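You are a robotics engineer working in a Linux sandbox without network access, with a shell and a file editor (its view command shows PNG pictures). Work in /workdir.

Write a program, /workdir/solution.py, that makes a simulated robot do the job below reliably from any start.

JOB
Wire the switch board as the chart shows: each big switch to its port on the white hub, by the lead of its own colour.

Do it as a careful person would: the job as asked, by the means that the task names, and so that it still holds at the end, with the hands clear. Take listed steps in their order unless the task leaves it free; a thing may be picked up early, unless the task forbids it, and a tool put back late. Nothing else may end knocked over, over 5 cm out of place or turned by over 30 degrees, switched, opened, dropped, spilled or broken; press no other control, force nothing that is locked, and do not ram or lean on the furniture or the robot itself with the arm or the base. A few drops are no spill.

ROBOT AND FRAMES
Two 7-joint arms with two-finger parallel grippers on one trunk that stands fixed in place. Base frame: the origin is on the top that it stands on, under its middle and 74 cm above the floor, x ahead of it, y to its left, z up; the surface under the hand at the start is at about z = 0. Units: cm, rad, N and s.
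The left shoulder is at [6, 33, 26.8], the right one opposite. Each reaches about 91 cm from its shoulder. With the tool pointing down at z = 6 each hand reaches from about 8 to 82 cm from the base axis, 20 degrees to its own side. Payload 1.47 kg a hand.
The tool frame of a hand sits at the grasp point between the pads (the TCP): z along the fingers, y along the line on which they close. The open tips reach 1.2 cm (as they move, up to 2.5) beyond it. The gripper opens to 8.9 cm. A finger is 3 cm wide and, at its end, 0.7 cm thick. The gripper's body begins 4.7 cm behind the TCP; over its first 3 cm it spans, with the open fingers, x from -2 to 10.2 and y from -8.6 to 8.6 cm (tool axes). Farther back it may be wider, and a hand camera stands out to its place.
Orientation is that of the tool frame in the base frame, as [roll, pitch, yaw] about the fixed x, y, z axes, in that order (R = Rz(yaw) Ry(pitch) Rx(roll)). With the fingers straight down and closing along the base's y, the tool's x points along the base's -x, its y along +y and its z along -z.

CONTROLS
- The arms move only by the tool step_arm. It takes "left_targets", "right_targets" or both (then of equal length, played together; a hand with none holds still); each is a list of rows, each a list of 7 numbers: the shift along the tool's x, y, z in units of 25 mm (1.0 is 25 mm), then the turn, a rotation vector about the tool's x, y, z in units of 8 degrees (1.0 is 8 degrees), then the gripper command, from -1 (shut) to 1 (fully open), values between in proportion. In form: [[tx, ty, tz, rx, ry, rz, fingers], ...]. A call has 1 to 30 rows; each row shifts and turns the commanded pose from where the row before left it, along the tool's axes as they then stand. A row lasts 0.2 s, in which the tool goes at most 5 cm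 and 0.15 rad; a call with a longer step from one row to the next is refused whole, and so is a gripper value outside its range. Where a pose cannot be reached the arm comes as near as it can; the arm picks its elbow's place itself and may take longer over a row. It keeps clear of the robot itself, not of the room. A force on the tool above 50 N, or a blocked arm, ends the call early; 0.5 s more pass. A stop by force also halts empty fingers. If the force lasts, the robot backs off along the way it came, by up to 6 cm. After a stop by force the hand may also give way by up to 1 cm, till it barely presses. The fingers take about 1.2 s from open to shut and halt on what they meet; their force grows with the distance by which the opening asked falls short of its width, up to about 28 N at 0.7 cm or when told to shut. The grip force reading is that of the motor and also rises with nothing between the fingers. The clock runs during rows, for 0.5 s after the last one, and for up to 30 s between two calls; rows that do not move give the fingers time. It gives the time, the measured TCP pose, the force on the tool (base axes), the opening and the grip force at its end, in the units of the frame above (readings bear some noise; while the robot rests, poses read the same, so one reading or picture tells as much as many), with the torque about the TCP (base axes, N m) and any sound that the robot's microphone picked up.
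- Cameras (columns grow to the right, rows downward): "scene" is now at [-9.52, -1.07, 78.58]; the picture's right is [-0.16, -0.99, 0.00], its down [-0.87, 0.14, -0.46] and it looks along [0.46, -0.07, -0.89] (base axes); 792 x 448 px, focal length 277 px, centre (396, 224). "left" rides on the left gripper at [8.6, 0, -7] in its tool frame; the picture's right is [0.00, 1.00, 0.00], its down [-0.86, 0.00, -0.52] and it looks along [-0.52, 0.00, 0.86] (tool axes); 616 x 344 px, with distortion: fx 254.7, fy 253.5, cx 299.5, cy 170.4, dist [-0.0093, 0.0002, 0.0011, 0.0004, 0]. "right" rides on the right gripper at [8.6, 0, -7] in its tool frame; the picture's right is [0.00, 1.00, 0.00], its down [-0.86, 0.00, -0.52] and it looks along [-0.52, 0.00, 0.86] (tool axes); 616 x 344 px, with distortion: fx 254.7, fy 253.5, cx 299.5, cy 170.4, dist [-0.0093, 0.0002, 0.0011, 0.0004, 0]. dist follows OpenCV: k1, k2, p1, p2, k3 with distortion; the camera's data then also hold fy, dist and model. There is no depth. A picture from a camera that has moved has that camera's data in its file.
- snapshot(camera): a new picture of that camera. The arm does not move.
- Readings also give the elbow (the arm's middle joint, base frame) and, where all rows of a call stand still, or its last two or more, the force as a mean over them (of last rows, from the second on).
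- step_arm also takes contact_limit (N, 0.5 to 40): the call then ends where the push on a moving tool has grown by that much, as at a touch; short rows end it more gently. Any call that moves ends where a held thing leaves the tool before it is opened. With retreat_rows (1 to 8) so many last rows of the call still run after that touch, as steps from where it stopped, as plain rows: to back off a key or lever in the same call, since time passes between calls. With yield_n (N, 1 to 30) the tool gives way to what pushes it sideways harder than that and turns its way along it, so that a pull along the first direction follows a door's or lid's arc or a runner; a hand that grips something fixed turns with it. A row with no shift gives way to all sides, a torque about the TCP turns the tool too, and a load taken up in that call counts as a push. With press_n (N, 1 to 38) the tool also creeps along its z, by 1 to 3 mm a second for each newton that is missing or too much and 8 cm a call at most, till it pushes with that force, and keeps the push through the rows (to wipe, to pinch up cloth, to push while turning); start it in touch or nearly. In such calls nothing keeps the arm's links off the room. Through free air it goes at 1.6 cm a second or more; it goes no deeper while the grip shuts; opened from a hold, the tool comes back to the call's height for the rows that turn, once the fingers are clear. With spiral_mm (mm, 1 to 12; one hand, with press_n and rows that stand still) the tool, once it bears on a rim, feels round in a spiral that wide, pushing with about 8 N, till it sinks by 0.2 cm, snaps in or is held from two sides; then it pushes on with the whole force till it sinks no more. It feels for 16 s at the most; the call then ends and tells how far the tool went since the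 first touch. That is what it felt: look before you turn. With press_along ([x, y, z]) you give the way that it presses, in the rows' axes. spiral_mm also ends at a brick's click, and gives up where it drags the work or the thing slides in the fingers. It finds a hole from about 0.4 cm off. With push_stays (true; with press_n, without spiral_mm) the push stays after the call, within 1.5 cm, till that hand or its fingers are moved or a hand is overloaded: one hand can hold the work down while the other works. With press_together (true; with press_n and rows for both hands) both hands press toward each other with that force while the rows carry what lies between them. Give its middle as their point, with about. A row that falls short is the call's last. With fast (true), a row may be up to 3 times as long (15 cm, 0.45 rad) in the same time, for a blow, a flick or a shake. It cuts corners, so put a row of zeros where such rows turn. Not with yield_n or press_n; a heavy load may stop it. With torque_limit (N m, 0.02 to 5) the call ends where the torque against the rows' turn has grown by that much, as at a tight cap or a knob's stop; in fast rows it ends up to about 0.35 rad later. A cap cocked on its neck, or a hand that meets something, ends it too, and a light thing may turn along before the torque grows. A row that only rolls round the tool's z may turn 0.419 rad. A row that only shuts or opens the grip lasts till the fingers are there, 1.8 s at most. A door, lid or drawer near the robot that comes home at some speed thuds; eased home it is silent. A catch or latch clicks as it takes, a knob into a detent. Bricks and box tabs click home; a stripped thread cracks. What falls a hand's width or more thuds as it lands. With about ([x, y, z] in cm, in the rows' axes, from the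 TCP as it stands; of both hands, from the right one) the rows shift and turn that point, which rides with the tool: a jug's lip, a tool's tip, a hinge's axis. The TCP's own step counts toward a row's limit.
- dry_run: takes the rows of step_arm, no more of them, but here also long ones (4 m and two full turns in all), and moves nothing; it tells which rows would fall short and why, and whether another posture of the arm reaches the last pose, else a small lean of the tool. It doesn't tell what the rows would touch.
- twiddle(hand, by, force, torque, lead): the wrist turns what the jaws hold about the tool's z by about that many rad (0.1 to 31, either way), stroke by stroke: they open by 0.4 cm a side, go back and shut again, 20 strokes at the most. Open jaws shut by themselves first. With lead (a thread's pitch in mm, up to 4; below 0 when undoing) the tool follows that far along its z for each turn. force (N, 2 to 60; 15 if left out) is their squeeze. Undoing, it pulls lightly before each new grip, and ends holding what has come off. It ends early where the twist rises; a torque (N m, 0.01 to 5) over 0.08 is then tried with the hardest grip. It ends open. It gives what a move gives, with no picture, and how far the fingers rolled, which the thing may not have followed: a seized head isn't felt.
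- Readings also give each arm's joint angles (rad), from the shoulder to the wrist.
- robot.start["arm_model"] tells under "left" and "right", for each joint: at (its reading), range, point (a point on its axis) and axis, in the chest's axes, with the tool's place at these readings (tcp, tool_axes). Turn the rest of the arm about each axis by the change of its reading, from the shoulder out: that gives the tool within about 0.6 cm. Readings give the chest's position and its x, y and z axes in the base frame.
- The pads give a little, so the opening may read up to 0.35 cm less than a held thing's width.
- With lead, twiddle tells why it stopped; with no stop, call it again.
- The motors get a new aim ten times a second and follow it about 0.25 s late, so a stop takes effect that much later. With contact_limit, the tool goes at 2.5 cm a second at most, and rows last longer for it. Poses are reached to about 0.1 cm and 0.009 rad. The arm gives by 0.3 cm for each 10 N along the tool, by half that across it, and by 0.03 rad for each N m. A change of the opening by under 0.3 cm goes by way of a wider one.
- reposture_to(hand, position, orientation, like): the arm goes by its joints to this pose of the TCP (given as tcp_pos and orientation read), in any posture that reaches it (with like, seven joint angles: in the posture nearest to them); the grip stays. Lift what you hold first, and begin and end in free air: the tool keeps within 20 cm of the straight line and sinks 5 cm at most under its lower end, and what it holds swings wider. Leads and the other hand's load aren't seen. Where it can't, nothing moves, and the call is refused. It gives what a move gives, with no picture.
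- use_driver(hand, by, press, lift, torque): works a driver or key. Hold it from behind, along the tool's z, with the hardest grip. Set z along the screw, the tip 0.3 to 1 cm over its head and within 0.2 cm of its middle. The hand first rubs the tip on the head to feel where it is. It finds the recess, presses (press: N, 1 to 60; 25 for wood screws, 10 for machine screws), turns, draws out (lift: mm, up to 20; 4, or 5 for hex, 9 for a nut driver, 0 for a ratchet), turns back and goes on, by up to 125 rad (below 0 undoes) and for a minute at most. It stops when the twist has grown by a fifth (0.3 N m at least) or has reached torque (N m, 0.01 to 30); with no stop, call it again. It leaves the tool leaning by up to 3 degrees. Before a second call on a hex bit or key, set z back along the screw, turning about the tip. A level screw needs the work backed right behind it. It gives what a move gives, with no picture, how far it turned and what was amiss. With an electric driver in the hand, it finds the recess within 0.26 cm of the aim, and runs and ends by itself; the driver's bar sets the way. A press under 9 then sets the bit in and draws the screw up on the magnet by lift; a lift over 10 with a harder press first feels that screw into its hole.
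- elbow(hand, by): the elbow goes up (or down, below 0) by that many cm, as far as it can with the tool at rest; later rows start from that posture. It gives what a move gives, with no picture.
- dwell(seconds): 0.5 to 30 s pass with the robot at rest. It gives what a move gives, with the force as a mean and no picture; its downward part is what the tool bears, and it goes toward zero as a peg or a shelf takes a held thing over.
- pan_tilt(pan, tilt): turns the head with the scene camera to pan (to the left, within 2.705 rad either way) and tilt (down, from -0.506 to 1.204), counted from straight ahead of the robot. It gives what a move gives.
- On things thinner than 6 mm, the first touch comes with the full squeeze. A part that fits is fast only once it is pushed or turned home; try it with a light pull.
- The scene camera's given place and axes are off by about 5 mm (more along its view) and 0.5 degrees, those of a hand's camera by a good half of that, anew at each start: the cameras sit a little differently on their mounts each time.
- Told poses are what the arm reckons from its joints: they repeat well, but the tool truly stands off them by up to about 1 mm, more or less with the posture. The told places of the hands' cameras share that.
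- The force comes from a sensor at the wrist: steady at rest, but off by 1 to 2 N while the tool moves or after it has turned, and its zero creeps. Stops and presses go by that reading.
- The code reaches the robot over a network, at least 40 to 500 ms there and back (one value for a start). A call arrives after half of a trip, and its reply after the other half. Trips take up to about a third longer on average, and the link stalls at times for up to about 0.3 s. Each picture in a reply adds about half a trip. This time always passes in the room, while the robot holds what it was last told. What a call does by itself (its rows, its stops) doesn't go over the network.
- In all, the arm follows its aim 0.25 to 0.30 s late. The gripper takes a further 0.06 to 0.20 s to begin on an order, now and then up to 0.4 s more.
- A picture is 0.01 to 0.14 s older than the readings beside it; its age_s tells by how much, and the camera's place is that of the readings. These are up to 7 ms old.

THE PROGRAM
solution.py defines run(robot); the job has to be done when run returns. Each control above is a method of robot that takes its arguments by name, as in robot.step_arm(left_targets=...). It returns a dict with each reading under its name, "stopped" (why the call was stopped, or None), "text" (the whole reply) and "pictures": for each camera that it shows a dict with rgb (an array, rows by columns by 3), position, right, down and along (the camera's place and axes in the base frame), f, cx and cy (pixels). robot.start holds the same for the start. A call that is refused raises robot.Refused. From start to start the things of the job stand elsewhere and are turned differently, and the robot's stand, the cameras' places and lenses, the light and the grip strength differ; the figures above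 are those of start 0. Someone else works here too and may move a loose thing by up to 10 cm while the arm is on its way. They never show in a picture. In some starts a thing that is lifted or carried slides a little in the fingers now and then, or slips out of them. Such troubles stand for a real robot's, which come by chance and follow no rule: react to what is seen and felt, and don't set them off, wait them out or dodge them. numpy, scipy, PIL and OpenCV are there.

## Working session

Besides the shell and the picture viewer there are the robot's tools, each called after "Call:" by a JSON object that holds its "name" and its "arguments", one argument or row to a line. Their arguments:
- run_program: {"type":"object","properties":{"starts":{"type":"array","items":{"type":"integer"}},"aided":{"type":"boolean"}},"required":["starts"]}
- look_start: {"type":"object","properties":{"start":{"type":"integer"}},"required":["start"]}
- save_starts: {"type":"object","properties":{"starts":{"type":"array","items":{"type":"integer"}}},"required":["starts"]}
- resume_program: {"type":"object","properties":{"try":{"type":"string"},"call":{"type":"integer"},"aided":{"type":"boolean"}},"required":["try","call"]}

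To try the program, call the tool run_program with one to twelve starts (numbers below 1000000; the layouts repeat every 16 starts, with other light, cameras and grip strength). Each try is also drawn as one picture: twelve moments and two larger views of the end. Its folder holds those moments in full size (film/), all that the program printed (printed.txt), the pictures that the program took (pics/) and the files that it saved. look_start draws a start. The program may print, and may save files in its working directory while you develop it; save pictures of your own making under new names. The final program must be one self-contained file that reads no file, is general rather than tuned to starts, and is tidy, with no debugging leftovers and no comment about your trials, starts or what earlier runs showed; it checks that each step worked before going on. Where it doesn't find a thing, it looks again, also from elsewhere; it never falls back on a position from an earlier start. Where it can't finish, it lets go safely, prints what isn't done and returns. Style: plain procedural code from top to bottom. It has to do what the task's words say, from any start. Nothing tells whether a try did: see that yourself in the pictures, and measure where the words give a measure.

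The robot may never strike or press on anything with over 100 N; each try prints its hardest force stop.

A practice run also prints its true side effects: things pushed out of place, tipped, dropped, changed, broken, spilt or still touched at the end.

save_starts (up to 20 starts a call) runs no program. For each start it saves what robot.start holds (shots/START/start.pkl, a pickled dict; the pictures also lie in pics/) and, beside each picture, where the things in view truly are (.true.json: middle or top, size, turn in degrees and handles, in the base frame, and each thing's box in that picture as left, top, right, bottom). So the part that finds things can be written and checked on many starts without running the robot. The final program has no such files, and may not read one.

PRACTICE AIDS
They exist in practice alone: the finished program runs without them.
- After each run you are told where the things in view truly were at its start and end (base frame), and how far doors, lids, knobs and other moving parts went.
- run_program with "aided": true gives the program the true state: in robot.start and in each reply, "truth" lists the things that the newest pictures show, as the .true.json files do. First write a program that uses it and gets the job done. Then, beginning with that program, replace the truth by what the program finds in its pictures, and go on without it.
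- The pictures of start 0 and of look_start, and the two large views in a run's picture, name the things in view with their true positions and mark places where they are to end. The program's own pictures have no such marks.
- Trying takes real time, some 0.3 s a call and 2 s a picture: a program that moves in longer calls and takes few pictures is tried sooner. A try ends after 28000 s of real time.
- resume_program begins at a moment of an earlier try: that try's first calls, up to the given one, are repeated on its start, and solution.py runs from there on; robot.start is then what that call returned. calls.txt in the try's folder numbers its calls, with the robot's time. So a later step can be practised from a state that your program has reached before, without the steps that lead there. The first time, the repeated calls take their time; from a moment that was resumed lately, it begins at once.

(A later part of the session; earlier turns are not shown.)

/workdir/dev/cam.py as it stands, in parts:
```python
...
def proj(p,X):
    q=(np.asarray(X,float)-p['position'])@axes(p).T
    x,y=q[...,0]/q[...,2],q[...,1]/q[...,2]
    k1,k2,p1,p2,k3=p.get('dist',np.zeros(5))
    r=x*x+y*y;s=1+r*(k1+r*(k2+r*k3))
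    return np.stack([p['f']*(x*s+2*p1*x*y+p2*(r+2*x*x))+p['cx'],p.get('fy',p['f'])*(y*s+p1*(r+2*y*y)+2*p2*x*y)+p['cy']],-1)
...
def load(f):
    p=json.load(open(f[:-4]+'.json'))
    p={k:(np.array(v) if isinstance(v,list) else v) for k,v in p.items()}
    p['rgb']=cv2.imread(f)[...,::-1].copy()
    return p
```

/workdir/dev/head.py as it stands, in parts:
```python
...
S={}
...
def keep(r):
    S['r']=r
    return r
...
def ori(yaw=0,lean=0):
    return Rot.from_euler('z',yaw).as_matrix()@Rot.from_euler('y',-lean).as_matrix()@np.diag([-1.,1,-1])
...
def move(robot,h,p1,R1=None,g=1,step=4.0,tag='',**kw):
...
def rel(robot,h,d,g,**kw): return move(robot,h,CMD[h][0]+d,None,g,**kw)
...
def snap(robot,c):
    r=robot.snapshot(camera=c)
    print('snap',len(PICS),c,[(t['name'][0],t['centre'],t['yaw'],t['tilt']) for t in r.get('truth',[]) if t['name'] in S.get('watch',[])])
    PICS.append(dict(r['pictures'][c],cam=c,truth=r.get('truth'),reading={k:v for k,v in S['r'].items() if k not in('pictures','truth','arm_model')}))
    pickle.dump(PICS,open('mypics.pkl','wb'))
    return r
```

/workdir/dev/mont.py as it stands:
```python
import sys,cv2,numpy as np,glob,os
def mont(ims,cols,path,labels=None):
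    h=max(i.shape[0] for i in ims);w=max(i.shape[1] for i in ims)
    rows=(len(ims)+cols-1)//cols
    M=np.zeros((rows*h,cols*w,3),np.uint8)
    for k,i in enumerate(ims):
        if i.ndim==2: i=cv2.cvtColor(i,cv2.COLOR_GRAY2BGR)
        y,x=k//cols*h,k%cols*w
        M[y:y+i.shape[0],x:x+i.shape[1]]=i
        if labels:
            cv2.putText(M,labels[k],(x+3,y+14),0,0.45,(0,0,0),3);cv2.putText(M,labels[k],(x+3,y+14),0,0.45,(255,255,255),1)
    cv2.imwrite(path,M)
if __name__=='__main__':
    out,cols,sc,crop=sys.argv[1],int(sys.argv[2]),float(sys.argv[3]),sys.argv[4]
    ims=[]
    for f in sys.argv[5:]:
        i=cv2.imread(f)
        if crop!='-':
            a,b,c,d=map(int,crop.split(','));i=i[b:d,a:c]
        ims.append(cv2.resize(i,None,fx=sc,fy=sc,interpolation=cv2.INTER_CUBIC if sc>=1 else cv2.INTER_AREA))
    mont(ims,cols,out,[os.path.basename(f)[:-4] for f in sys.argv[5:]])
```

```bash
cd /workdir; cut -c1-135 runs/003_start0/printed.txt | head -48; P=runs/003_start0/pics; python3 dev/mont.py v/a.png 4 2.2 220,130,380,344 $(ls $P/*left.png | tail -8)
```

```text
 r [ 35. -30.  30.] err [-0.05 -0.05  0.01] [ 0.002 -0.002  0.002] F [-0.3, 0.2, -0.1] [-0.04, -0.03, 0.0] gap 8.88 0.1 t 1.6 elb [-0.1
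 l [36.501 12.763  6.6  ] err [-0.061 -0.033 -0.02 ] [ 0.001  0.005 -0.004] F [-0.4, 0.4, -0.3] [-0.06, -0.06, 0.0] gap 2.73 0.1 t 3.9 
dwell l [36.501 12.763  6.6  ] err [-0.041 -0.033  0.05 ] [-0.001  0.003 -0.004] F [-0.2, 0.0, -0.1] [0.0, -0.03, -0.01] gap 2.73 0.1 t
small l [36.501 12.793  6.6  ] err [-0.041 -0.063  0.05 ] [-0.001  0.003 -0.004] F [-0.1, 0.1, 0.1] [-0.01, -0.02, 0.0] gap 2.73 0.1 t 
small l [36.501 12.823  6.6  ] err [-0.041 -0.093  0.05 ] [-0.001  0.003 -0.004] F [-0.1, 0.0, -0.2] [-0.01, -0.02, 0.0] gap 2.73 0.2 t
small l [36.501 12.853  6.6  ] err [-0.041 -0.023  0.01 ] [-0.001  0.003 -0.004] F [0.0, 0.0, -0.1] [0.0, 0.0, -0.01] gap 2.73 0.1 t 9.
small l [36.501 12.883  6.6  ] err [-0.051 -0.053  0.01 ] [-0.001  0.003 -0.004] F [-0.1, -0.2, -0.1] [0.03, -0.01, -0.01] gap 2.73 0.0
small l [36.501 12.913  6.6  ] err [-0.051 -0.083  0.01 ] [-0.001  0.003 -0.004] F [-0.3, 0.0, -0.1] [-0.01, -0.04, 0.0] gap 2.73 0.1 t
small l [36.501 12.943  6.6  ] err [-0.051 -0.113  0.01 ] [-0.001  0.003 -0.004] F [-0.1, -0.2, -0.2] [0.02, -0.01, -0.01] gap 2.73 0.1
small l [36.501 12.913  6.6  ] err [-0.051 -0.083  0.01 ] [-0.001  0.003 -0.004] F [-0.1, -0.1, -0.3] [0.02, -0.02, -0.01] gap 2.73 0.1
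small l [36.501 12.883  6.6  ] err [-0.051 -0.053  0.01 ] [-0.001  0.003 -0.004] F [-0.2, -0.1, -0.4] [0.01, -0.02, 0.0] gap 2.73 0.1 t
small l [36.501 12.853  6.6  ] err [-0.051 -0.023  0.01 ] [-0.001  0.003 -0.004] F [-0.1, -0.1, -0.4] [0.02, -0.02, 0.0] gap 2.73 0.0 t
small l [36.501 12.823  6.6  ] err [-0.071 -0.083  0.03 ] [-0.001  0.003 -0.004] F [-0.2, -0.2, -0.3] [0.03, -0.04, 0.0] gap 2.73 0.0 t
small l [36.501 12.793  6.6  ] err [-0.061 -0.043  0.03 ] [-0.001  0.003 -0.004] F [-0.3, -0.1, -0.2] [0.01, -0.04, -0.01] gap 2.73 0.1
small l [36.501 12.763  6.6  ] err [-0.061 -0.013  0.03 ] [-0.001  0.003 -0.004] F [-0.2, -0.1, -0.3] [0.01, -0.04, 0.0] gap 2.73 0.0 t
small l [36.501 12.763  6.63 ] err [-0.061 -0.013  0.   ] [-0.001  0.003 -0.004] F [-0.2, -0.1, -0.3] [0.02, -0.03, 0.01] gap 2.73 0.1 
small l [36.501 12.763  6.66 ] err [-0.061 -0.013 -0.03 ] [-0.001  0.003 -0.004] F [-0.1, -0.1, -0.3] [0.01, -0.02, 0.0] gap 2.73 0.1 t
small l [36.501 12.763  6.69 ] err [ 0.039 -0.043  0.02 ] [-0.001  0.003 -0.004] F [0.0, -0.2, -0.2] [0.02, -0.01, 0.0] gap 2.73 0.0 t 
small l [36.501 12.763  6.72 ] err [ 0.039 -0.053 -0.02 ] [-0.001  0.003 -0.004] F [-0.3, -0.2, -0.2] [0.04, -0.04, 0.0] gap 2.73 0.1 t
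small l [36.501 12.763  6.75 ] err [ 0.039 -0.053 -0.04 ] [-0.001  0.003 -0.004] F [-0.2, -0.3, -0.2] [0.05, -0.03, -0.01] gap 2.73 0.1
small l [36.501 12.763  6.78 ] err [ 0.049 -0.043  0.04 ] [-0.001  0.003 -0.004] F [-0.2, -0.1, -0.1] [0.0, -0.02, -0.01] gap 2.73 0.1 
small l [36.501 12.763  6.75 ] err [ 0.049 -0.043  0.06 ] [-0.001  0.003 -0.004] F [-0.2, -0.2, -0.2] [0.04, -0.04, 0.0] gap 2.73 0.1 t
small l [36.501 12.763  6.72 ] err [ 0.039 -0.063 -0.   ] [-0.001  0.003 -0.004] F [-0.2, 0.1, -0.5] [-0.01, -0.05, 0.0] gap 2.73 0.0 t
small l [36.501 12.763  6.69 ] err [ 0.039 -0.063  0.04 ] [-0.001  0.003 -0.004] F [-0.2, 0.0, -0.5] [0.0, -0.04, 0.0] gap 2.73 0.0 t 3
small l [36.501 12.763  6.66 ] err [ 0.039 -0.063  0.07 ] [-0.001  0.003 -0.004] F [-0.3, 0.0, -0.4] [0.0, -0.06, -0.01] gap 2.73 0.0 t
small l [36.501 12.763  6.63 ] err [ 0.039 -0.053 -0.02 ] [-0.001  0.003 -0.004] F [-0.1, 0.0, -0.2] [0.0, -0.03, -0.01] gap 2.73 0.0 t
small l [36.501 12.763  6.6  ] err [ 0.039 -0.053  0.02 ] [-0.001  0.003 -0.004] F [-0.1, -0.2, -0.2] [0.02, -0.03, -0.01] gap 2.73 0.1
 l [36.501 12.763  2.6  ] err [-0.051 -0.073 -0.01 ] [ 0.001  0.005 -0.004] F [-0.3, 0.1, 0.1] [-0.01, -0.04, 0.01] gap 2.73 0.0 t 35.6
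snap 0 left [('r', [37.2, 12.8, 0.6], 93.0, 90), ('r', [35.6, 8.0, 0.6], 95.0, 90), ('s', [50.8, -0.1, 3.1], -89.0, 0)]
 l [36.501 12.763  2.6  ] err [-0.041 -0.083  0.02 ] [-0.001  0.003 -0.004] F [-0.3, -0.1, 0.0] [0.02, -0.06, 0.0] gap 1.2 27.3 t 38.0 
snap 1 left [('r', [37.2, 12.7, 0.6], 93.0, 90), ('r', [35.6, 8.0, 0.6], 95.0, 90), ('s', [50.8, -0.1, 3.1], -89.0, 0)]
 l [36.501 12.763  6.6  ] err [-0.011 -0.033  0.   ] [-0.002 -0.    -0.004] F [-0.1, -0.2, -0.6] [0.03, 0.0, -0.01] gap 1.2 27.9 t 40.4
snap 2 left [('r', [37.2, 12.7, 4.6], 93.0, 90), ('r', [35.6, 8.0, 0.6], 95.0, 90), ('s', [50.8, -0.1, 3.1], -89.0, 0)]
 l [42.5 -0.1  6.6] err [-0.05 -0.07  0.05] [ 0.001 -0.006 -0.003] F [0.0, -0.1, -0.3] [0.01, 0.01, 0.0] gap 1.2 27.7 t 43.6 elb [17.09
 l [43.  -0.1  5. ] err [-0.01 -0.11  0.03] [-0.001 -0.006 -0.002] F [-0.3, -0.3, -0.4] [0.05, -0.04, -0.01] gap 1.2 28.1 t 44.8 elb [1
snap 3 left [('r', [43.7, -0.2, 3.0], 91.0, 90), ('r', [37.0, 7.1, 0.6], 129.0, 90), ('s', [50.8, -0.1, 3.1], -89.0, 0)]
snap 4 scene [('r', [43.7, -0.2, 3.0], 91.0, 90), ('r', [37.0, 7.1, 0.6], 129.0, 90), ('s', [50.8, -0.1, 3.1], -89.0, 0)]
in l [43.15  -0.097  5.   ] err [-0.06  -0.013  0.   ] [ 0.001 -0.006 -0.002] F [-0.2, 0.0, -0.4] [0.01, -0.03, 0.0] gap 1.2 27.6 t 47.
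in l [43.3   -0.095  5.   ] err [-0.09  -0.035  0.01 ] [ 0.001 -0.006 -0.002] F [-0.3, -0.1, -0.1] [0.02, -0.03, -0.01] gap 1.2 28.4 t 
in l [43.45  -0.092  5.   ] err [-0.01  -0.078 -0.02 ] [ 0.001 -0.006 -0.002] F [-0.2, 0.1, -0.3] [-0.01, -0.02, -0.01] gap 1.2 27.9 t 
in l [43.6  -0.09  5.  ] err [-0.08 -0.1  -0.02] [-0.001 -0.006 -0.002] F [-0.4, 0.1, -0.4] [-0.01, -0.04, -0.02] gap 1.2 28.4 t 50.6 e
snap 5 left [('r', [44.2, -0.2, 3.0], 91.0, 90), ('r', [37.0, 7.1, 0.6], 129.0, 90), ('s', [50.8, -0.1, 3.1], -89.0, 0)]
in l [43.75  -0.087  5.   ] err [-0.2   -0.123  0.03 ] [-0.001 -0.004 -0.005] F [-4.6, -0.1, 1.5] [0.05, -0.04, 0.0] gap 1.2 27.8 t 52.
in l [43.9   -0.084  5.   ] err [-0.34  -0.126  0.02 ] [-0.001 -0.002 -0.005] F [-6.6, 0.5, 1.8] [0.06, -0.02, 0.02] gap 1.2 27.7 t 53.
in l [44.05  -0.082  5.   ] err [-0.48  -0.178 -0.02 ] [ 0.002  0.002 -0.005] F [-8.1, 0.7, 2.4] [0.04, 0.02, 0.03] gap 1.2 27.7 t 54.8
in l [44.2   -0.079  5.   ] err [-0.62  -0.181 -0.01 ] [ 0.002  0.005 -0.007] F [-11.0, 0.5, 2.8] [0.07, 0.11, 0.02] gap 1.2 27.3 t 55.
snap 6 left [('r', [44.3, -0.3, 3.0], 90.0, 90), ('r', [37.0, 7.1, 0.6], 129.0, 90), ('s', [50.8, -0.1, 3.1], -89.0, 0)]
in l [44.35  -0.077  5.   ] err [-0.76  -0.183 -0.01 ] [ 0.003  0.007 -0.007] F [-12.9, 1.1, 3.9] [0.08, 0.1, 0.04] gap 1.2 27.9 t 57.7
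```

View /workdir/v/a.png

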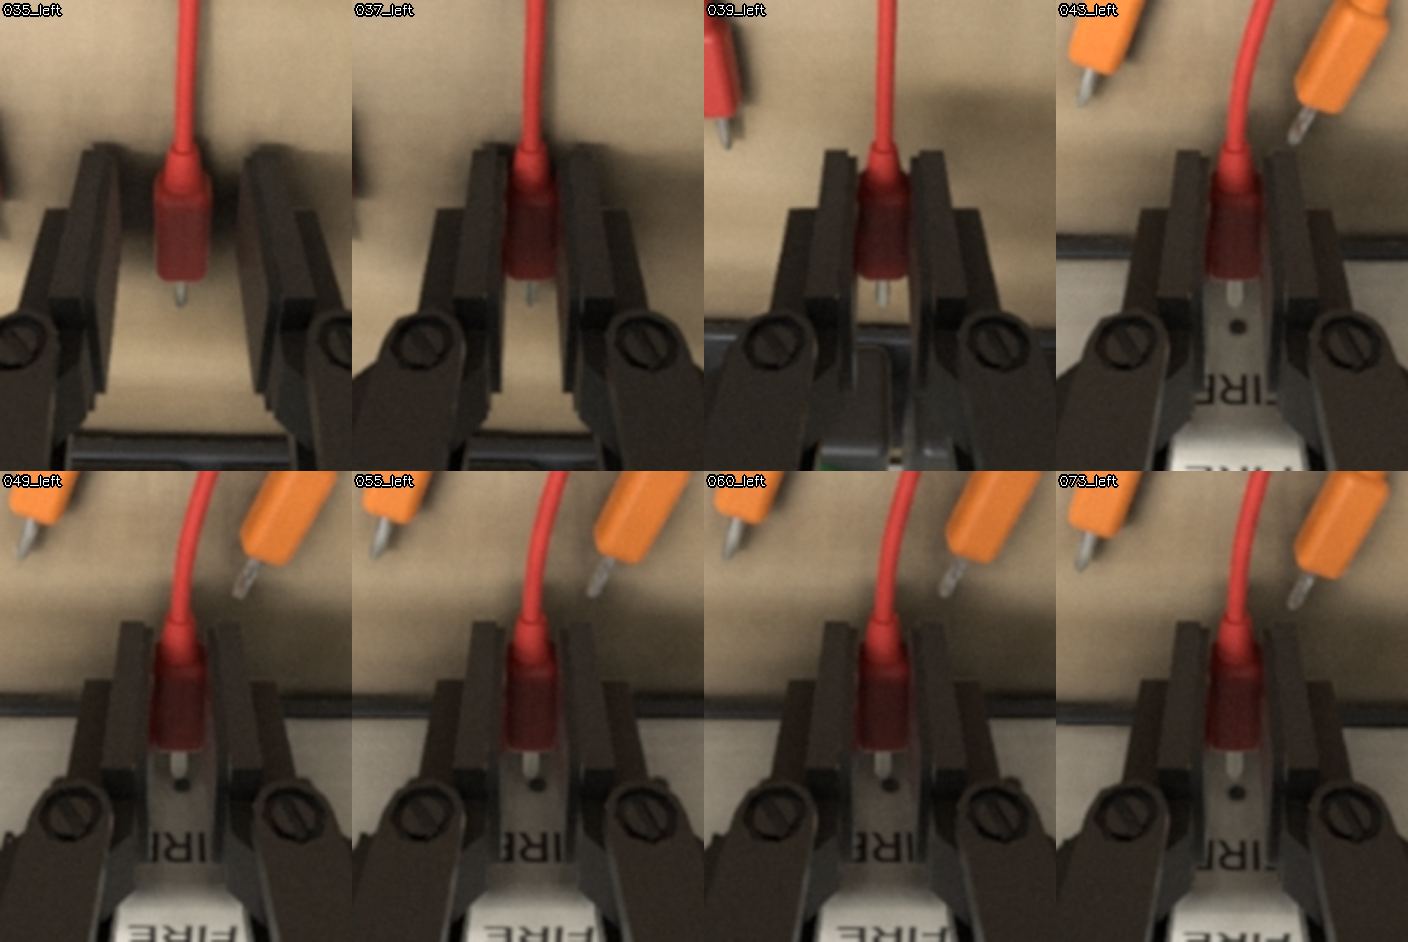

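```bash
cd /workdir; cat dev/head.py > solution.py; cat >> solution.py <<'EOF'
def run(robot):
    keep(robot.start); h='left'; S['watch']=['red plug']
    a=np.radians(3);e=np.array([np.cos(a),np.sin(a),0])
    move(robot,'right',[35,-30,30],ori(),1)
    g=np.array([37.2,12.8,2.6])-0.7*e
    move(robot,h,g+[0,0,4],ori(a),-0.4)
    move(robot,h,g,ori(a),-0.4,step=1)
    move(robot,h,g,ori(a),-1)
    rel(robot,h,[0,0,4],-1,step=1)
    b=np.radians(1)
    move(robot,h,[42.5,0,6.6],ori(b),-1,step=2)
    move(robot,h,[43.3,0,5.22],ori(b),-1,step=2)
    snap(robot,h)
    for i in range(20):
        r=rel(robot,h,[0.15,0.0026,0],-1,tag='in')
        if i%3==1: snap(robot,h)
        if abs(r['left_wrist_force'][0])>20: break
    snap(robot,h)
    for i in range(12):
        r=rel(robot,h,[-0.25,-0.0043,0],-1,tag='out')
    snap(robot,h)
    for dy,dz in [(.1,0),(.2,0),(.3,0),(-.1,0),(-.2,0),(-.3,0),(0,.1),(0,.2),(0,.3),(0,-.1),(0,-.2)]:
        move(robot,h,[43,dy,5.22+dz],ori(b),-1,step=0.5,tag='at')
        r=rel(robot,h,[1.3,0.022,0],-1,step=0.15,tag=f'try {dy} {dz}')
        snap(robot,h)
        r=rel(robot,h,[-1.6,-0.027,0],-1,step=0.4,tag='back')
EOF
```

```text
(no output)
```

Call:
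{"name": "run_program", "arguments": {
  "starts": [0],
  "aided": true
}}

```text
start 0: the program ran to its end; ended at 126 s after 90 calls; force stops 0; side effects: switch red lead a is still touched; picture: runs/004_start0/film.png
truly, at the start (base frame, cm): yellow lead middle [24.0, 17.6, 0.3]; yellow plug middle [34.1, 25.5, 0.6], turned 121.0 degrees; yellow plug middle [35.3, 20.1, 0.6], turned 119.0 degrees; red lead middle [24.5, 10.5, 0.4]; red plug middle [37.2, 12.8, 0.6], turned 93.0 degrees; red plug middle [35.6, 8.0, 0.6], turned 95.0 degrees; orange lead middle [28.7, 3.3, 0.3]; orange plug middle [40.5, 2.1, 0.6], turned 70.0 degrees; orange plug middle [39.5, -3.2, 0.6], turned 68.0 degrees; green lead middle [27.2, -13.6, 0.4]; green plug middle [38.8, -10.2, 0.6], turned 97.0 degrees; green plug middle [39.4, -15.5, 0.6], turned 91.0 degrees; blue lead middle [29.2, -20.0, 0.3]; blue plug middle [41.4, -19.5, 0.6], turned 82.0 degrees; blue plug middle [40.5, -24.9, 0.6], turned 79.0 degrees; ball top middle [39.6, -36.5, 2.7], turned 90.0 degrees
truly, at the end (base frame, cm): yellow lead middle [27.3, 14.3, 0.3]; yellow plug middle [34.0, 25.4, 0.6], turned 134.0 degrees; yellow plug middle [36.6, 20.9, 0.6], turned 146.0 degrees; red lead middle [30.5, 3.8, 1.0]; red plug middle [43.0, -0.1, 3.0], turned 91.0 degrees; red plug middle [37.6, 6.9, 0.6], turned 139.0 degrees; orange lead middle [28.7, 3.0, 0.3]; orange plug middle [40.7, 2.0, 0.6], turned 70.0 degrees; orange plug middle [39.5, -3.2, 0.6], turned 68.0 degrees; green lead middle [27.2, -13.6, 0.4]; green plug middle [38.8, -10.2, 0.6], turned 97.0 degrees; green plug middle [39.4, -15.5, 0.6], turned 91.0 degrees; blue lead middle [29.2, -20.0, 0.3]; blue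 plug middle [41.4, -19.5, 0.6], turned 82.0 degrees; blue plug middle [40.5, -24.9, 0.6], turned 79.0 degrees; switch board middle [50.8, -0.1, 3.1], turned -89.0 degrees
.31  -0.085  0.06 ] [-0.    -0.     0.002] F [-0.2, -0.1, -0.3] [0.01, -0.04, -0.01] gap 1.2 27.8 t 99.8 elb [17.8, 24.09, 52.59] []
at l [43.    0.    5.42] err [-0.22 -0.03  0.02] [-0.     0.002  0.004] F [-0.3, -0.1, -0.2] [0.0, -0.04, -0.01] gap 1.2 27.8 t 101.0 elb [18.0, 24.13, 52.61] []
try 0 0.2 l [44.3    0.022  5.42 ] err [-0.53  -0.072 -0.04 ] [ 0.     0.007 -0.002] F [-3.5, -1.2, -1.7] [-0.02, 0.05, -0.04] gap 1.2 27.7 t 103.7 elb [18.59, 23.91, 52.2] []
snap 16 left [('r', [44.4, -0.1, 3.4], 91.0, 90), ('r', [37.6, 6.9, 0.6], 139.0, 89)]
back l [42.7   -0.005  5.42 ] err [-0.32  -0.035  0.   ] [-0.     0.002  0.002] F [-0.3, -0.2, -0.3] [0.03, -0.05, -0.02] gap 1.2 27.5 t 106.3 elb [17.81, 24.21, 52.69] []
at l [43.    0.    5.52] err [-0.28 -0.02 -0.01] [-0.     0.002  0.002] F [-0.3, -0.1, -0.2] [0.01, -0.05, -0.01] gap 1.2 27.9 t 107.5 elb [17.91, 24.2, 52.62] []
try 0 0.3 l [44.3    0.022  5.52 ] err [-0.58  -0.052 -0.08 ] [0.001 0.007 0.   ] F [-3.4, -0.6, -1.3] [-0.01, 0.03, -0.02] gap 1.2 28.0 t 110.2 elb [18.59, 24.0, 52.19] []
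snap 17 left [('r', [44.4, -0.1, 3.4], 91.0, 90), ('r', [37.6, 6.9, 0.6], 139.0, 89)]
back l [42.7   -0.005  5.52 ] err [-0.4    0.015  0.02 ] [-0.    -0.     0.002] F [-0.2, -0.1, -0.2] [0.02, -0.04, -0.01] gap 1.2 27.8 t 112.8 elb [17.71, 24.3, 52.7] []
at l [43.    0.    5.12] err [-0.32 -0.07  0.05] [-0.     0.002  0.002] F [-0.3, -0.1, -0.3] [0.02, -0.05, -0.01] gap 1.2 27.7 t 114.2 elb [18.09, 24.1, 52.5] []
try 0 -0.1 l [44.3    0.022  5.12 ] err [-0.63  -0.092 -0.01 ] [-0.001  0.003  0.   ] F [-4.5, 0.3, 1.7] [-0.01, -0.01, 0.0] gap 1.2 27.5 t 117.0 elb [18.49, 23.61, 52.22] []
snap 18 left [('r', [44.3, -0.1, 3.1], 91.0, 90), ('r', [37.6, 6.9, 0.6], 139.0, 89)]
back l [42.7   -0.005  5.12 ] err [-0.35  -0.035  0.01 ] [0.001 0.002 0.002] F [-0.1, 0.1, -0.3] [-0.01, -0.03, -0.01] gap 1.2 27.7 t 119.6 elb [17.82, 23.89, 52.62] []
at l [43.    0.    5.02] err [-0.33 -0.    0.  ] [0.001 0.002 0.002] F [-0.3, -0.3, -0.3] [0.04, -0.05, -0.01] gap 1.2 28.0 t 120.7 elb [17.99, 23.79, 52.5] []
try 0 -0.2 l [44.3    0.022  5.02 ] err [-0.66  -0.092 -0.04 ] [ 0.002  0.005 -0.002] F [-5.9, 0.0, 1.4] [0.03, 0.03, 0.0] gap 1.2 27.5 t 123.5 elb [18.61, 23.61, 52.11] []
snap 19 left [('r', [44.3, -0.1, 3.0], 91.0, 90), ('r', [37.6, 6.9, 0.6], 139.0, 89)]
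back l [42.7   -0.005  5.02 ] err [-0.38  -0.055 -0.01 ] [0.    0.002 0.002] F [-0.2, -0.3, -0.2] [0.03, -0.03, -0.01] gap 1.2 28.1 t 126.2 elb [17.78, 23.9, 52.61] []
```

```bash
cd /workdir; grep -v '^back' runs/004_start0/printed.txt | sed -e 's/ gap.*elb \[[^]]*\]//' | cut -c1-170 | grep -v '^snap 1[0-9]'
```

```text
 r [ 35. -30.  30.] err [ 0.03 -0.02  0.  ] [ 0.001  0.002 -0.   ] F [-0.4, 0.1, -0.2] [0.0, -0.07, 0.0] []
 l [36.501 12.763  6.6  ] err [ 0.009 -0.093  0.   ] [-0.    -0.002 -0.004] F [0.0, -0.2, -0.1] [0.02, 0.0, 0.0] []
 l [36.501 12.763  2.6  ] err [-0.001 -0.083  0.04 ] [-0.001 -0.002 -0.004] F [-0.2, 0.0, -0.1] [-0.01, -0.03, 0.0] []
 l [36.501 12.763  2.6  ] err [-0.011 -0.073  0.03 ] [-0.001 -0.003  0.005] F [-0.2, 0.2, 0.1] [-0.02, -0.02, -0.01] []
 l [36.501 12.763  6.6  ] err [-0.031 -0.033 -0.01 ] [-0.001 -0.003  0.005] F [-0.1, 0.0, -0.4] [0.0, 0.0, -0.01] []
 l [42.5  0.   6.6] err [-0.02 -0.1   0.07] [0.002 0.    0.005] F [-0.1, 0.2, -0.1] [-0.03, 0.0, -0.01] []
 l [43.3   0.    5.22] err [ 0.09 -0.03  0.03] [0.    0.    0.005] F [-0.2, -0.1, -0.2] [0.02, -0.03, 0.0] []
snap 0 left [('r', [44.0, 0.0, 3.2], 91.0, 90), ('r', [37.1, 7.1, 0.6], 129.0, 90)]
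in l [43.45   0.003  5.22 ] err [0.    0.007 0.02 ] [0.002 0.    0.005] F [-0.4, 0.0, -0.4] [0.01, -0.05, -0.01] []
in l [43.6    0.005  5.22 ] err [ 0.1   -0.055  0.   ] [0.002 0.    0.005] F [-0.2, -0.1, -0.5] [0.02, -0.02, -0.01] []
snap 1 left [('r', [44.3, -0.1, 3.2], 91.0, 90), ('r', [37.1, 7.1, 0.6], 129.0, 90)]
in l [43.75   0.008  5.22 ] err [-0.01  -0.078  0.09 ] [0.002 0.    0.005] F [-0.5, -0.2, -0.4] [0.02, -0.04, -0.01] []
in l [43.9   0.01  5.22] err [-0.05 -0.09  0.09] [-0.002  0.002 -0.002] F [-1.7, -1.8, 0.1] [-0.04, 0.0, -0.06] []
in l [44.05   0.013  5.22 ] err [-0.1   -0.093  0.08 ] [-0.002  0.004 -0.002] F [-2.7, -1.9, 0.9] [0.0, 0.0, -0.06] []
snap 2 left [('r', [44.6, -0.1, 3.3], 91.0, 90), ('r', [37.1, 7.1, 0.6], 129.0, 90)]
in l [44.2    0.016  5.22 ] err [-0.15  -0.106  0.07 ] [ 0.001  0.004 -0.002] F [-3.9, -1.9, 1.2] [0.0, -0.01, -0.05] []
in l [44.35   0.018  5.22 ] err [-0.12  -0.118  0.06 ] [ 0.001  0.004 -0.002] F [-3.2, -1.5, 1.0] [-0.03, -0.05, -0.05] []
in l [44.5    0.021  5.22 ] err [-0.15  -0.101  0.1  ] [ 0.001  0.004 -0.002] F [-4.7, -1.0, 1.6] [-0.02, -0.03, -0.03] []
snap 3 left [('r', [45.0, -0.1, 3.3], 91.0, 90), ('r', [37.3, 7.0, 0.6], 133.0, 90)]
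in l [44.65   0.023  5.22 ] err [-0.25  -0.103  0.1  ] [ 0.002  0.005 -0.002] F [-5.9, -0.4, 2.0] [-0.03, 0.0, -0.02] []
in l [44.8    0.026  5.22 ] err [-0.34  -0.116  0.1  ] [0.001 0.007 0.   ] F [-7.7, 0.4, 2.7] [0.0, 0.02, 0.0] []
in l [44.95   0.029  5.22 ] err [-0.39  -0.119  0.08 ] [ 0.002  0.007 -0.004] F [-9.5, -0.3, 3.3] [0.02, 0.03, -0.01] []
snap 4 left [('r', [45.2, -0.1, 3.3], 91.0, 90), ('r', [37.3, 7.0, 0.6], 133.0, 90)]
in l [45.1    0.031  5.22 ] err [-0.49  -0.111  0.1  ] [ 0.002  0.009 -0.004] F [-11.4, 0.4, 4.4] [0.04, 0.02, 0.01] []
in l [45.25   0.034  5.22 ] err [-0.41  -0.114  0.06 ] [ 0.002  0.007 -0.002] F [-8.3, -0.7, 2.7] [0.01, 0.06, -0.03] []
in l [45.4    0.036  5.22 ] err [-0.44  -0.116  0.07 ] [ 0.002  0.007 -0.002] F [-8.8, -0.6, 3.3] [0.04, 0.04, -0.02] ['heard: snap']
snap 5 left [('r', [45.7, -0.1, 3.3], 91.0, 90), ('r', [37.3, 7.0, 0.6], 136.0, 89)]
in l [45.55   0.039  5.22 ] err [-0.58  -0.119  0.07 ] [ 0.003  0.009 -0.004] F [-12.4, 0.9, 5.0] [0.03, 0.03, 0.01] []
in l [45.7    0.042  5.22 ] err [-0.73  -0.132  0.08 ] [ 0.004  0.01  -0.004] F [-14.4, 1.7, 6.0] [0.05, 0.03, 0.03] []
in l [45.85   0.044  5.22 ] err [-0.87  -0.134  0.08 ] [ 0.004  0.012 -0.004] F [-16.3, 2.5, 6.9] [0.07, 0.02, 0.04] []
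snap 6 left [('r', [45.7, -0.1, 3.3], 91.0, 89), ('r', [37.3, 7.0, 0.6], 136.0, 89)]
in l [46.     0.047  5.22 ] err [-1.01  -0.137  0.08 ] [ 0.006  0.014 -0.005] F [-20.2, 2.6, 8.5] [0.08, 0.02, 0.06] []
snap 7 left [('r', [45.7, -0.1, 3.3], 91.0, 89), ('r', [37.3, 7.0, 0.6], 136.0, 89)]
out l [45.75   0.042  5.22 ] err [-0.77  -0.132  0.07 ] [ 0.007  0.012 -0.004] F [-16.4, 2.3, 6.8] [0.1, 0.02, 0.05] []
out l [45.5    0.038  5.22 ] err [-0.52  -0.128  0.06 ] [ 0.001  0.009 -0.004] F [-10.4, -0.1, 3.9] [0.06, 0.02, -0.02] []
out l [45.25   0.034  5.22 ] err [-0.28  -0.114  0.05 ] [ 0.002  0.005 -0.002] F [-6.6, -0.4, 2.3] [0.04, 0.01, -0.03] []
out l [45.    0.03  5.22] err [-0.04 -0.11  0.05] [-0.002  0.002 -0.002] F [-0.5, -2.9, -0.9] [-0.02, -0.01, -0.08] []
out l [44.75   0.025  5.22 ] err [ 0.21  -0.105  0.04 ] [-0.004 -0.002  0.   ] F [3.2, -3.0, -2.3] [-0.04, -0.02, -0.11] []
out l [44.5    0.021  5.22 ] err [ 0.41  -0.091  0.03 ] [-0.006 -0.005  0.002] F [7.6, -4.9, -4.7] [-0.04, -0.1, -0.14] []
out l [44.25   0.017  5.22 ] err [ 0.51  -0.067  0.06 ] [-0.007 -0.005  0.   ] F [7.9, -5.1, -4.7] [-0.06, -0.06, -0.15] []
out l [44.     0.012  5.22 ] err [ 0.21  -0.102  0.06 ] [-0.004 -0.003  0.001] F [2.6, -2.7, -1.2] [-0.03, -0.03, -0.09] []
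out l [43.75   0.008  5.22 ] err [ 0.11  -0.108  0.07 ] [-0.002 -0.     0.   ] F [0.3, -2.5, -0.6] [-0.01, -0.01, -0.08] ['heard: pop']
out l [43.5    0.004  5.22 ] err [ 0.05  -0.014  0.02 ] [0.    0.    0.003] F [-0.3, -0.4, -0.2] [0.05, -0.04, 0.0] []
out l [43.25  -0.001  5.22 ] err [ 0.05  -0.009  0.09 ] [0.    0.002 0.001] F [-0.5, -0.1, -0.4] [0.02, -0.09, -0.01] []
out l [43.    -0.005  5.22 ] err [ 0.03  -0.045  0.02 ] [0.    0.002 0.001] F [-0.3, -0.2, -0.6] [0.03, -0.06, -0.01] []
snap 8 left [('r', [43.7, -0.1, 3.3], 91.0, 90), ('r', [37.6, 6.9, 0.6], 139.0, 89)]
at l [43.    0.1   5.22] err [ 0.07 -0.03  0.02] [0.    0.002 0.001] F [-0.1, -0.3, -0.5] [0.04, -0.02, -0.01] []
try 0.1 0 l [44.3    0.122  5.22 ] err [-0.24  -0.182  0.08 ] [-0.002  0.004 -0.004] F [-3.8, -1.9, 1.7] [-0.03, 0.03, -0.07] []
snap 9 left [('r', [44.7, -0.1, 3.3], 91.0, 90), ('r', [37.6, 6.9, 0.6], 139.0, 89)]
at l [43.    0.2   5.22] err [-0.01 -0.07  0.  ] [-0.001  0.002  0.002] F [-0.4, -0.3, -0.3] [0.03, -0.06, -0.01] []
try 0.2 0 l [44.3    0.222  5.22 ] err [-0.64  -0.102 -0.09 ] [ 0.003  0.012 -0.003] F [-10.0, 0.0, 2.1] [0.0, 0.11, -0.01] []
at l [43.    0.3   5.22] err [-0.08 -0.01  0.01] [-0.001  0.002  0.002] F [-0.4, -0.2, -0.1] [0.03, -0.06, -0.01] []
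try 0.3 0 l [44.3    0.322  5.22 ] err [-0.65  -0.102  0.   ] [ 0.003  0.01  -0.002] F [-9.3, 1.1, 2.1] [0.01, 0.05, 0.03] []
at l [43.   -0.1   5.22] err [-0.15 -0.01  0.05] [0.001 0.002 0.001] F [-0.3, -0.2, -0.2] [0.02, -0.04, -0.01] []
try -0.1 0 l [44.3   -0.078  5.22 ] err [-0.28  -0.042  0.07 ] [0.002 0.003 0.001] F [-3.7, 0.9, 1.9] [0.04, -0.05, 0.03] []
at l [43.   -0.2   5.22] err [-0.14 -0.09  0.04] [-0.001  0.002  0.002] F [-0.3, -0.1, -0.3] [0.02, -0.05, -0.01] []
try -0.2 0 l [44.3   -0.178  5.22 ] err [-0.52  -0.002  0.02 ] [0.005 0.009 0.001] F [-7.3, 1.8, 2.3] [0.05, 0.01, 0.05] []
at l [43.   -0.3   5.22] err [-0.19 -0.01 -0.01] [0.001 0.001 0.001] F [-0.3, 0.0, 0.0] [0.01, -0.05, -0.01] []
try -0.3 0 l [44.3   -0.278  5.22 ] err [-0.58   0.028 -0.02 ] [0.004 0.007 0.003] F [-7.7, 2.9, 3.8] [0.07, -0.02, 0.08] []
at l [43.    0.    5.32] err [-0.19 -0.02  0.01] [-0.     0.002  0.003] F [-0.2, -0.2, -0.4] [0.03, -0.03, 0.0] []
try 0 0.1 l [44.3    0.022  5.32 ] err [-0.36  -0.112 -0.03 ] [ 0.001  0.005 -0.002] F [-2.4, -2.1, -1.2] [0.0, 0.0, -0.06] []
at l [43.    0.    5.42] err [-0.22 -0.03  0.02] [-0.     0.002  0.004] F [-0.3, -0.1, -0.2] [0.0, -0.04, -0.01] []
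try 0 0.2 l [44.3    0.022  5.42 ] err [-0.53  -0.072 -0.04 ] [ 0.     0.007 -0.002] F [-3.5, -1.2, -1.7] [-0.02, 0.05, -0.04] []
at l [43.    0.    5.52] err [-0.28 -0.02 -0.01] [-0.     0.002  0.002] F [-0.3, -0.1, -0.2] [0.01, -0.05, -0.01] []
try 0 0.3 l [44.3    0.022  5.52 ] err [-0.58  -0.052 -0.08 ] [0.001 0.007 0.   ] F [-3.4, -0.6, -1.3] [-0.01, 0.03, -0.02] []
at l [43.    0.    5.12] err [-0.32 -0.07  0.05] [-0.     0.002  0.002] F [-0.3, -0.1, -0.3] [0.02, -0.05, -0.01] []
try 0 -0.1 l [44.3    0.022  5.12 ] err [-0.63  -0.092 -0.01 ] [-0.001  0.003  0.   ] F [-4.5, 0.3, 1.7] [-0.01, -0.01, 0.0] []
at l [43.    0.    5.02] err [-0.33 -0.    0.  ] [0.001 0.002 0.002] F [-0.3, -0.3, -0.3] [0.04, -0.05, -0.01] []
try 0 -0.2 l [44.3    0.022  5.02 ] err [-0.66  -0.092 -0.04 ] [ 0.002  0.005 -0.002] F [-5.9, 0.0, 1.4] [0.03, 0.03, 0.0] []
```

```bash
cd /workdir; cat > dev/m2.py <<'EOF'
from cam import *
from mont import mont
ims=[];f=[]
for i in range(16):
    d=pickle.load(open(f'shots/{i}/start.pkl','rb'))
    T={}
    for c in ['scene','left','right']:
        for t in json.load(open(f'shots/{i}/pics/000_{c}.true.json'))['things']: T[t['name']]=t
    p=d['pictures']['scene']
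    y,x=np.meshgrid(np.arange(75,-50,-0.3),np.arange(85,-5,-0.3))
    uv=proj(p,np.stack([x,y,0*x],-1)).astype(np.float32)
    im=cv2.remap(p['rgb'][...,::-1],uv[...,0],uv[...,1],cv2.INTER_LINEAR)
    tab=np.median(im[(x>15)&(x<35)&(abs(y)<20)],0)
    q=cv2.GaussianBlur(im,(0,0),1)/tab;q/=q.sum(2,keepdims=True)+1e-6
    m=np.linalg.norm(q-1/3,axis=2)<0.03
    m=ndi.binary_opening(m,iterations=3);L,n=ndi.label(m);m=L==np.argmax(np.bincount(L.ravel())[1:])+1
    im[m^ndi.binary_erosion(m)]=(255,0,255)
    ims.append(im)
    print(i,'wall',round(y[m].max(),1),'back',round(x[m].max(),1),[(k[:8],v['centre'],v['yaw'])+((v['size'],v['tilt']) if i==1 else ()) for k,v in T.items() if 'plug' not in k and 'lead' not in k],'elb',d['left_elbow'],d['left_tcp_pos'],d['left_joint angles'][6],d['right_tcp_pos'],d['right_joint angles'][6])
    if i<6: f+= [cv2.resize(d['pictures'][h]['rgb'][200:290,150:230,::-1],None,fx=4,fy=4,interpolation=cv2.INTER_CUBIC) for h in ['left','right']]
mont(ims,4,'v/a.png',[str(i) for i in range(16)]);mont(f,6,'v/b.png')
EOF
python3 dev/m2.py
```

```text
0 wall 49.5 back 76.0 [('ball top', [39.6, -36.5, 2.7], 90.0)] elb [1.2, 35.7, 56.11] [41.21, 21.01, 29.55] -2.782 [42.02, -19.38, 28.62] -2.423
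1 wall 48.9 back 65.2 [('wiring c', [53.9, 1.0, 14.0], -90.0, [42.0, 15.0, 27.9], 0)] elb [0.29, 37.12, 55.7] [36.28, 14.75, 35.81] -2.581 [36.47, -14.31, 33.02] -2.417
2 wall 48.3 back 69.4 [('wiring c', [59.0, -1.0, 14.0], -92.0)] elb [-1.3, 36.51, 55.4] [35.91, 15.68, 32.63] -2.635 [44.01, -14.44, 27.64] -2.487
3 wall 48.9 back 70.0 [('wiring c', [59.3, 0.7, 14.0], -90.0)] elb [3.1, 36.72, 56.19] [43.74, 23.29, 31.44] -2.805 [36.26, -14.8, 36.62] -2.421
4 wall 54.3 back 69.4 [('wiring c', [60.1, 4.1, 14.0], -91.0)] elb [-1.6, 22.41, 53.62] [39.47, 33.96, 30.81] 2.813 [37.97, -9.52, 34.7] -2.466
5 wall 49.2 back 69.4 [('switch b', [45.1, -0.4, 3.1], -91.0)] elb [-3.71, 36.11, 54.81] [34.75, 18.05, 34.04] -2.709 [36.23, -14.82, 36.83] -2.421
6 wall 59.7 back 75.7 [('switch b', [49.9, 12.4, 3.1], -91.0)] elb [5.3, 32.11, 56.61] [44.96, 47.75, 28.57] 2.761 [45.71, -7.25, 26.67] -2.567
7 wall 53.1 back 73.6 [('switch b', [50.1, 8.5, 3.1], -90.0)] elb [-1.3, 38.9, 54.99] [38.97, 24.99, 32.26] -2.786 [44.93, -11.09, 27.88] -2.628
8 wall 49.5 back 70.6 [('switch b', [46.0, 1.0, 3.1], -90.0)] elb [-3.6, 36.08, 54.79] [34.8, 17.92, 33.95] -2.707 [36.24, -14.64, 33.75] -2.409
9 wall 49.2 back 75.1 [('switch b', [51.0, 1.0, 3.1], -90.0)] elb [-0.89, 36.2, 55.6] [36.15, 15.03, 32.67] -2.627 [36.49, -14.18, 36.71] -2.447
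10 wall 49.5 back 70.0 [('wiring c', [58.9, 1.0, 14.0], -90.0)] elb [-3.78, 36.99, 54.58] [34.39, 18.74, 34.85] -2.698 [44.23, -13.62, 27.38] -2.571
11 wall 48.3 back 69.1 [('wiring c', [59.0, 4.0, 14.0], -92.0)] elb [0.69, 36.31, 55.91] [40.76, 21.99, 27.36] -2.787 [36.1, -15.15, 33.11] -2.409
12 wall 49.2 back 76.6 [('switch b', [50.1, -0.4, 3.1], -91.0)] elb [1.6, 35.69, 56.1] [41.5, 20.5, 31.65] -2.77 [34.93, -17.55, 35.7] -2.41
13 wall 48.9 back 69.7 [('wiring c', [59.8, -0.1, 14.0], -92.0)] elb [3.08, 34.61, 56.4] [42.42, 18.55, 27.08] -2.749 [44.24, -13.53, 28.95] -2.573
14 wall 48.6 back 71.2 [('wiring c', [59.1, 1.1, 14.0], -90.0)] elb [-0.02, 36.31, 55.8] [40.43, 22.54, 29.79] -2.803 [44.18, -13.79, 27.13] -2.529
15 wall 49.2 back 70.0 [('switch b', [45.5, -1.3, 3.1], -91.0)] elb [-3.31, 35.99, 54.93] [34.87, 17.73, 35.81] -2.704 [36.42, -14.49, 32.22] -2.407
```

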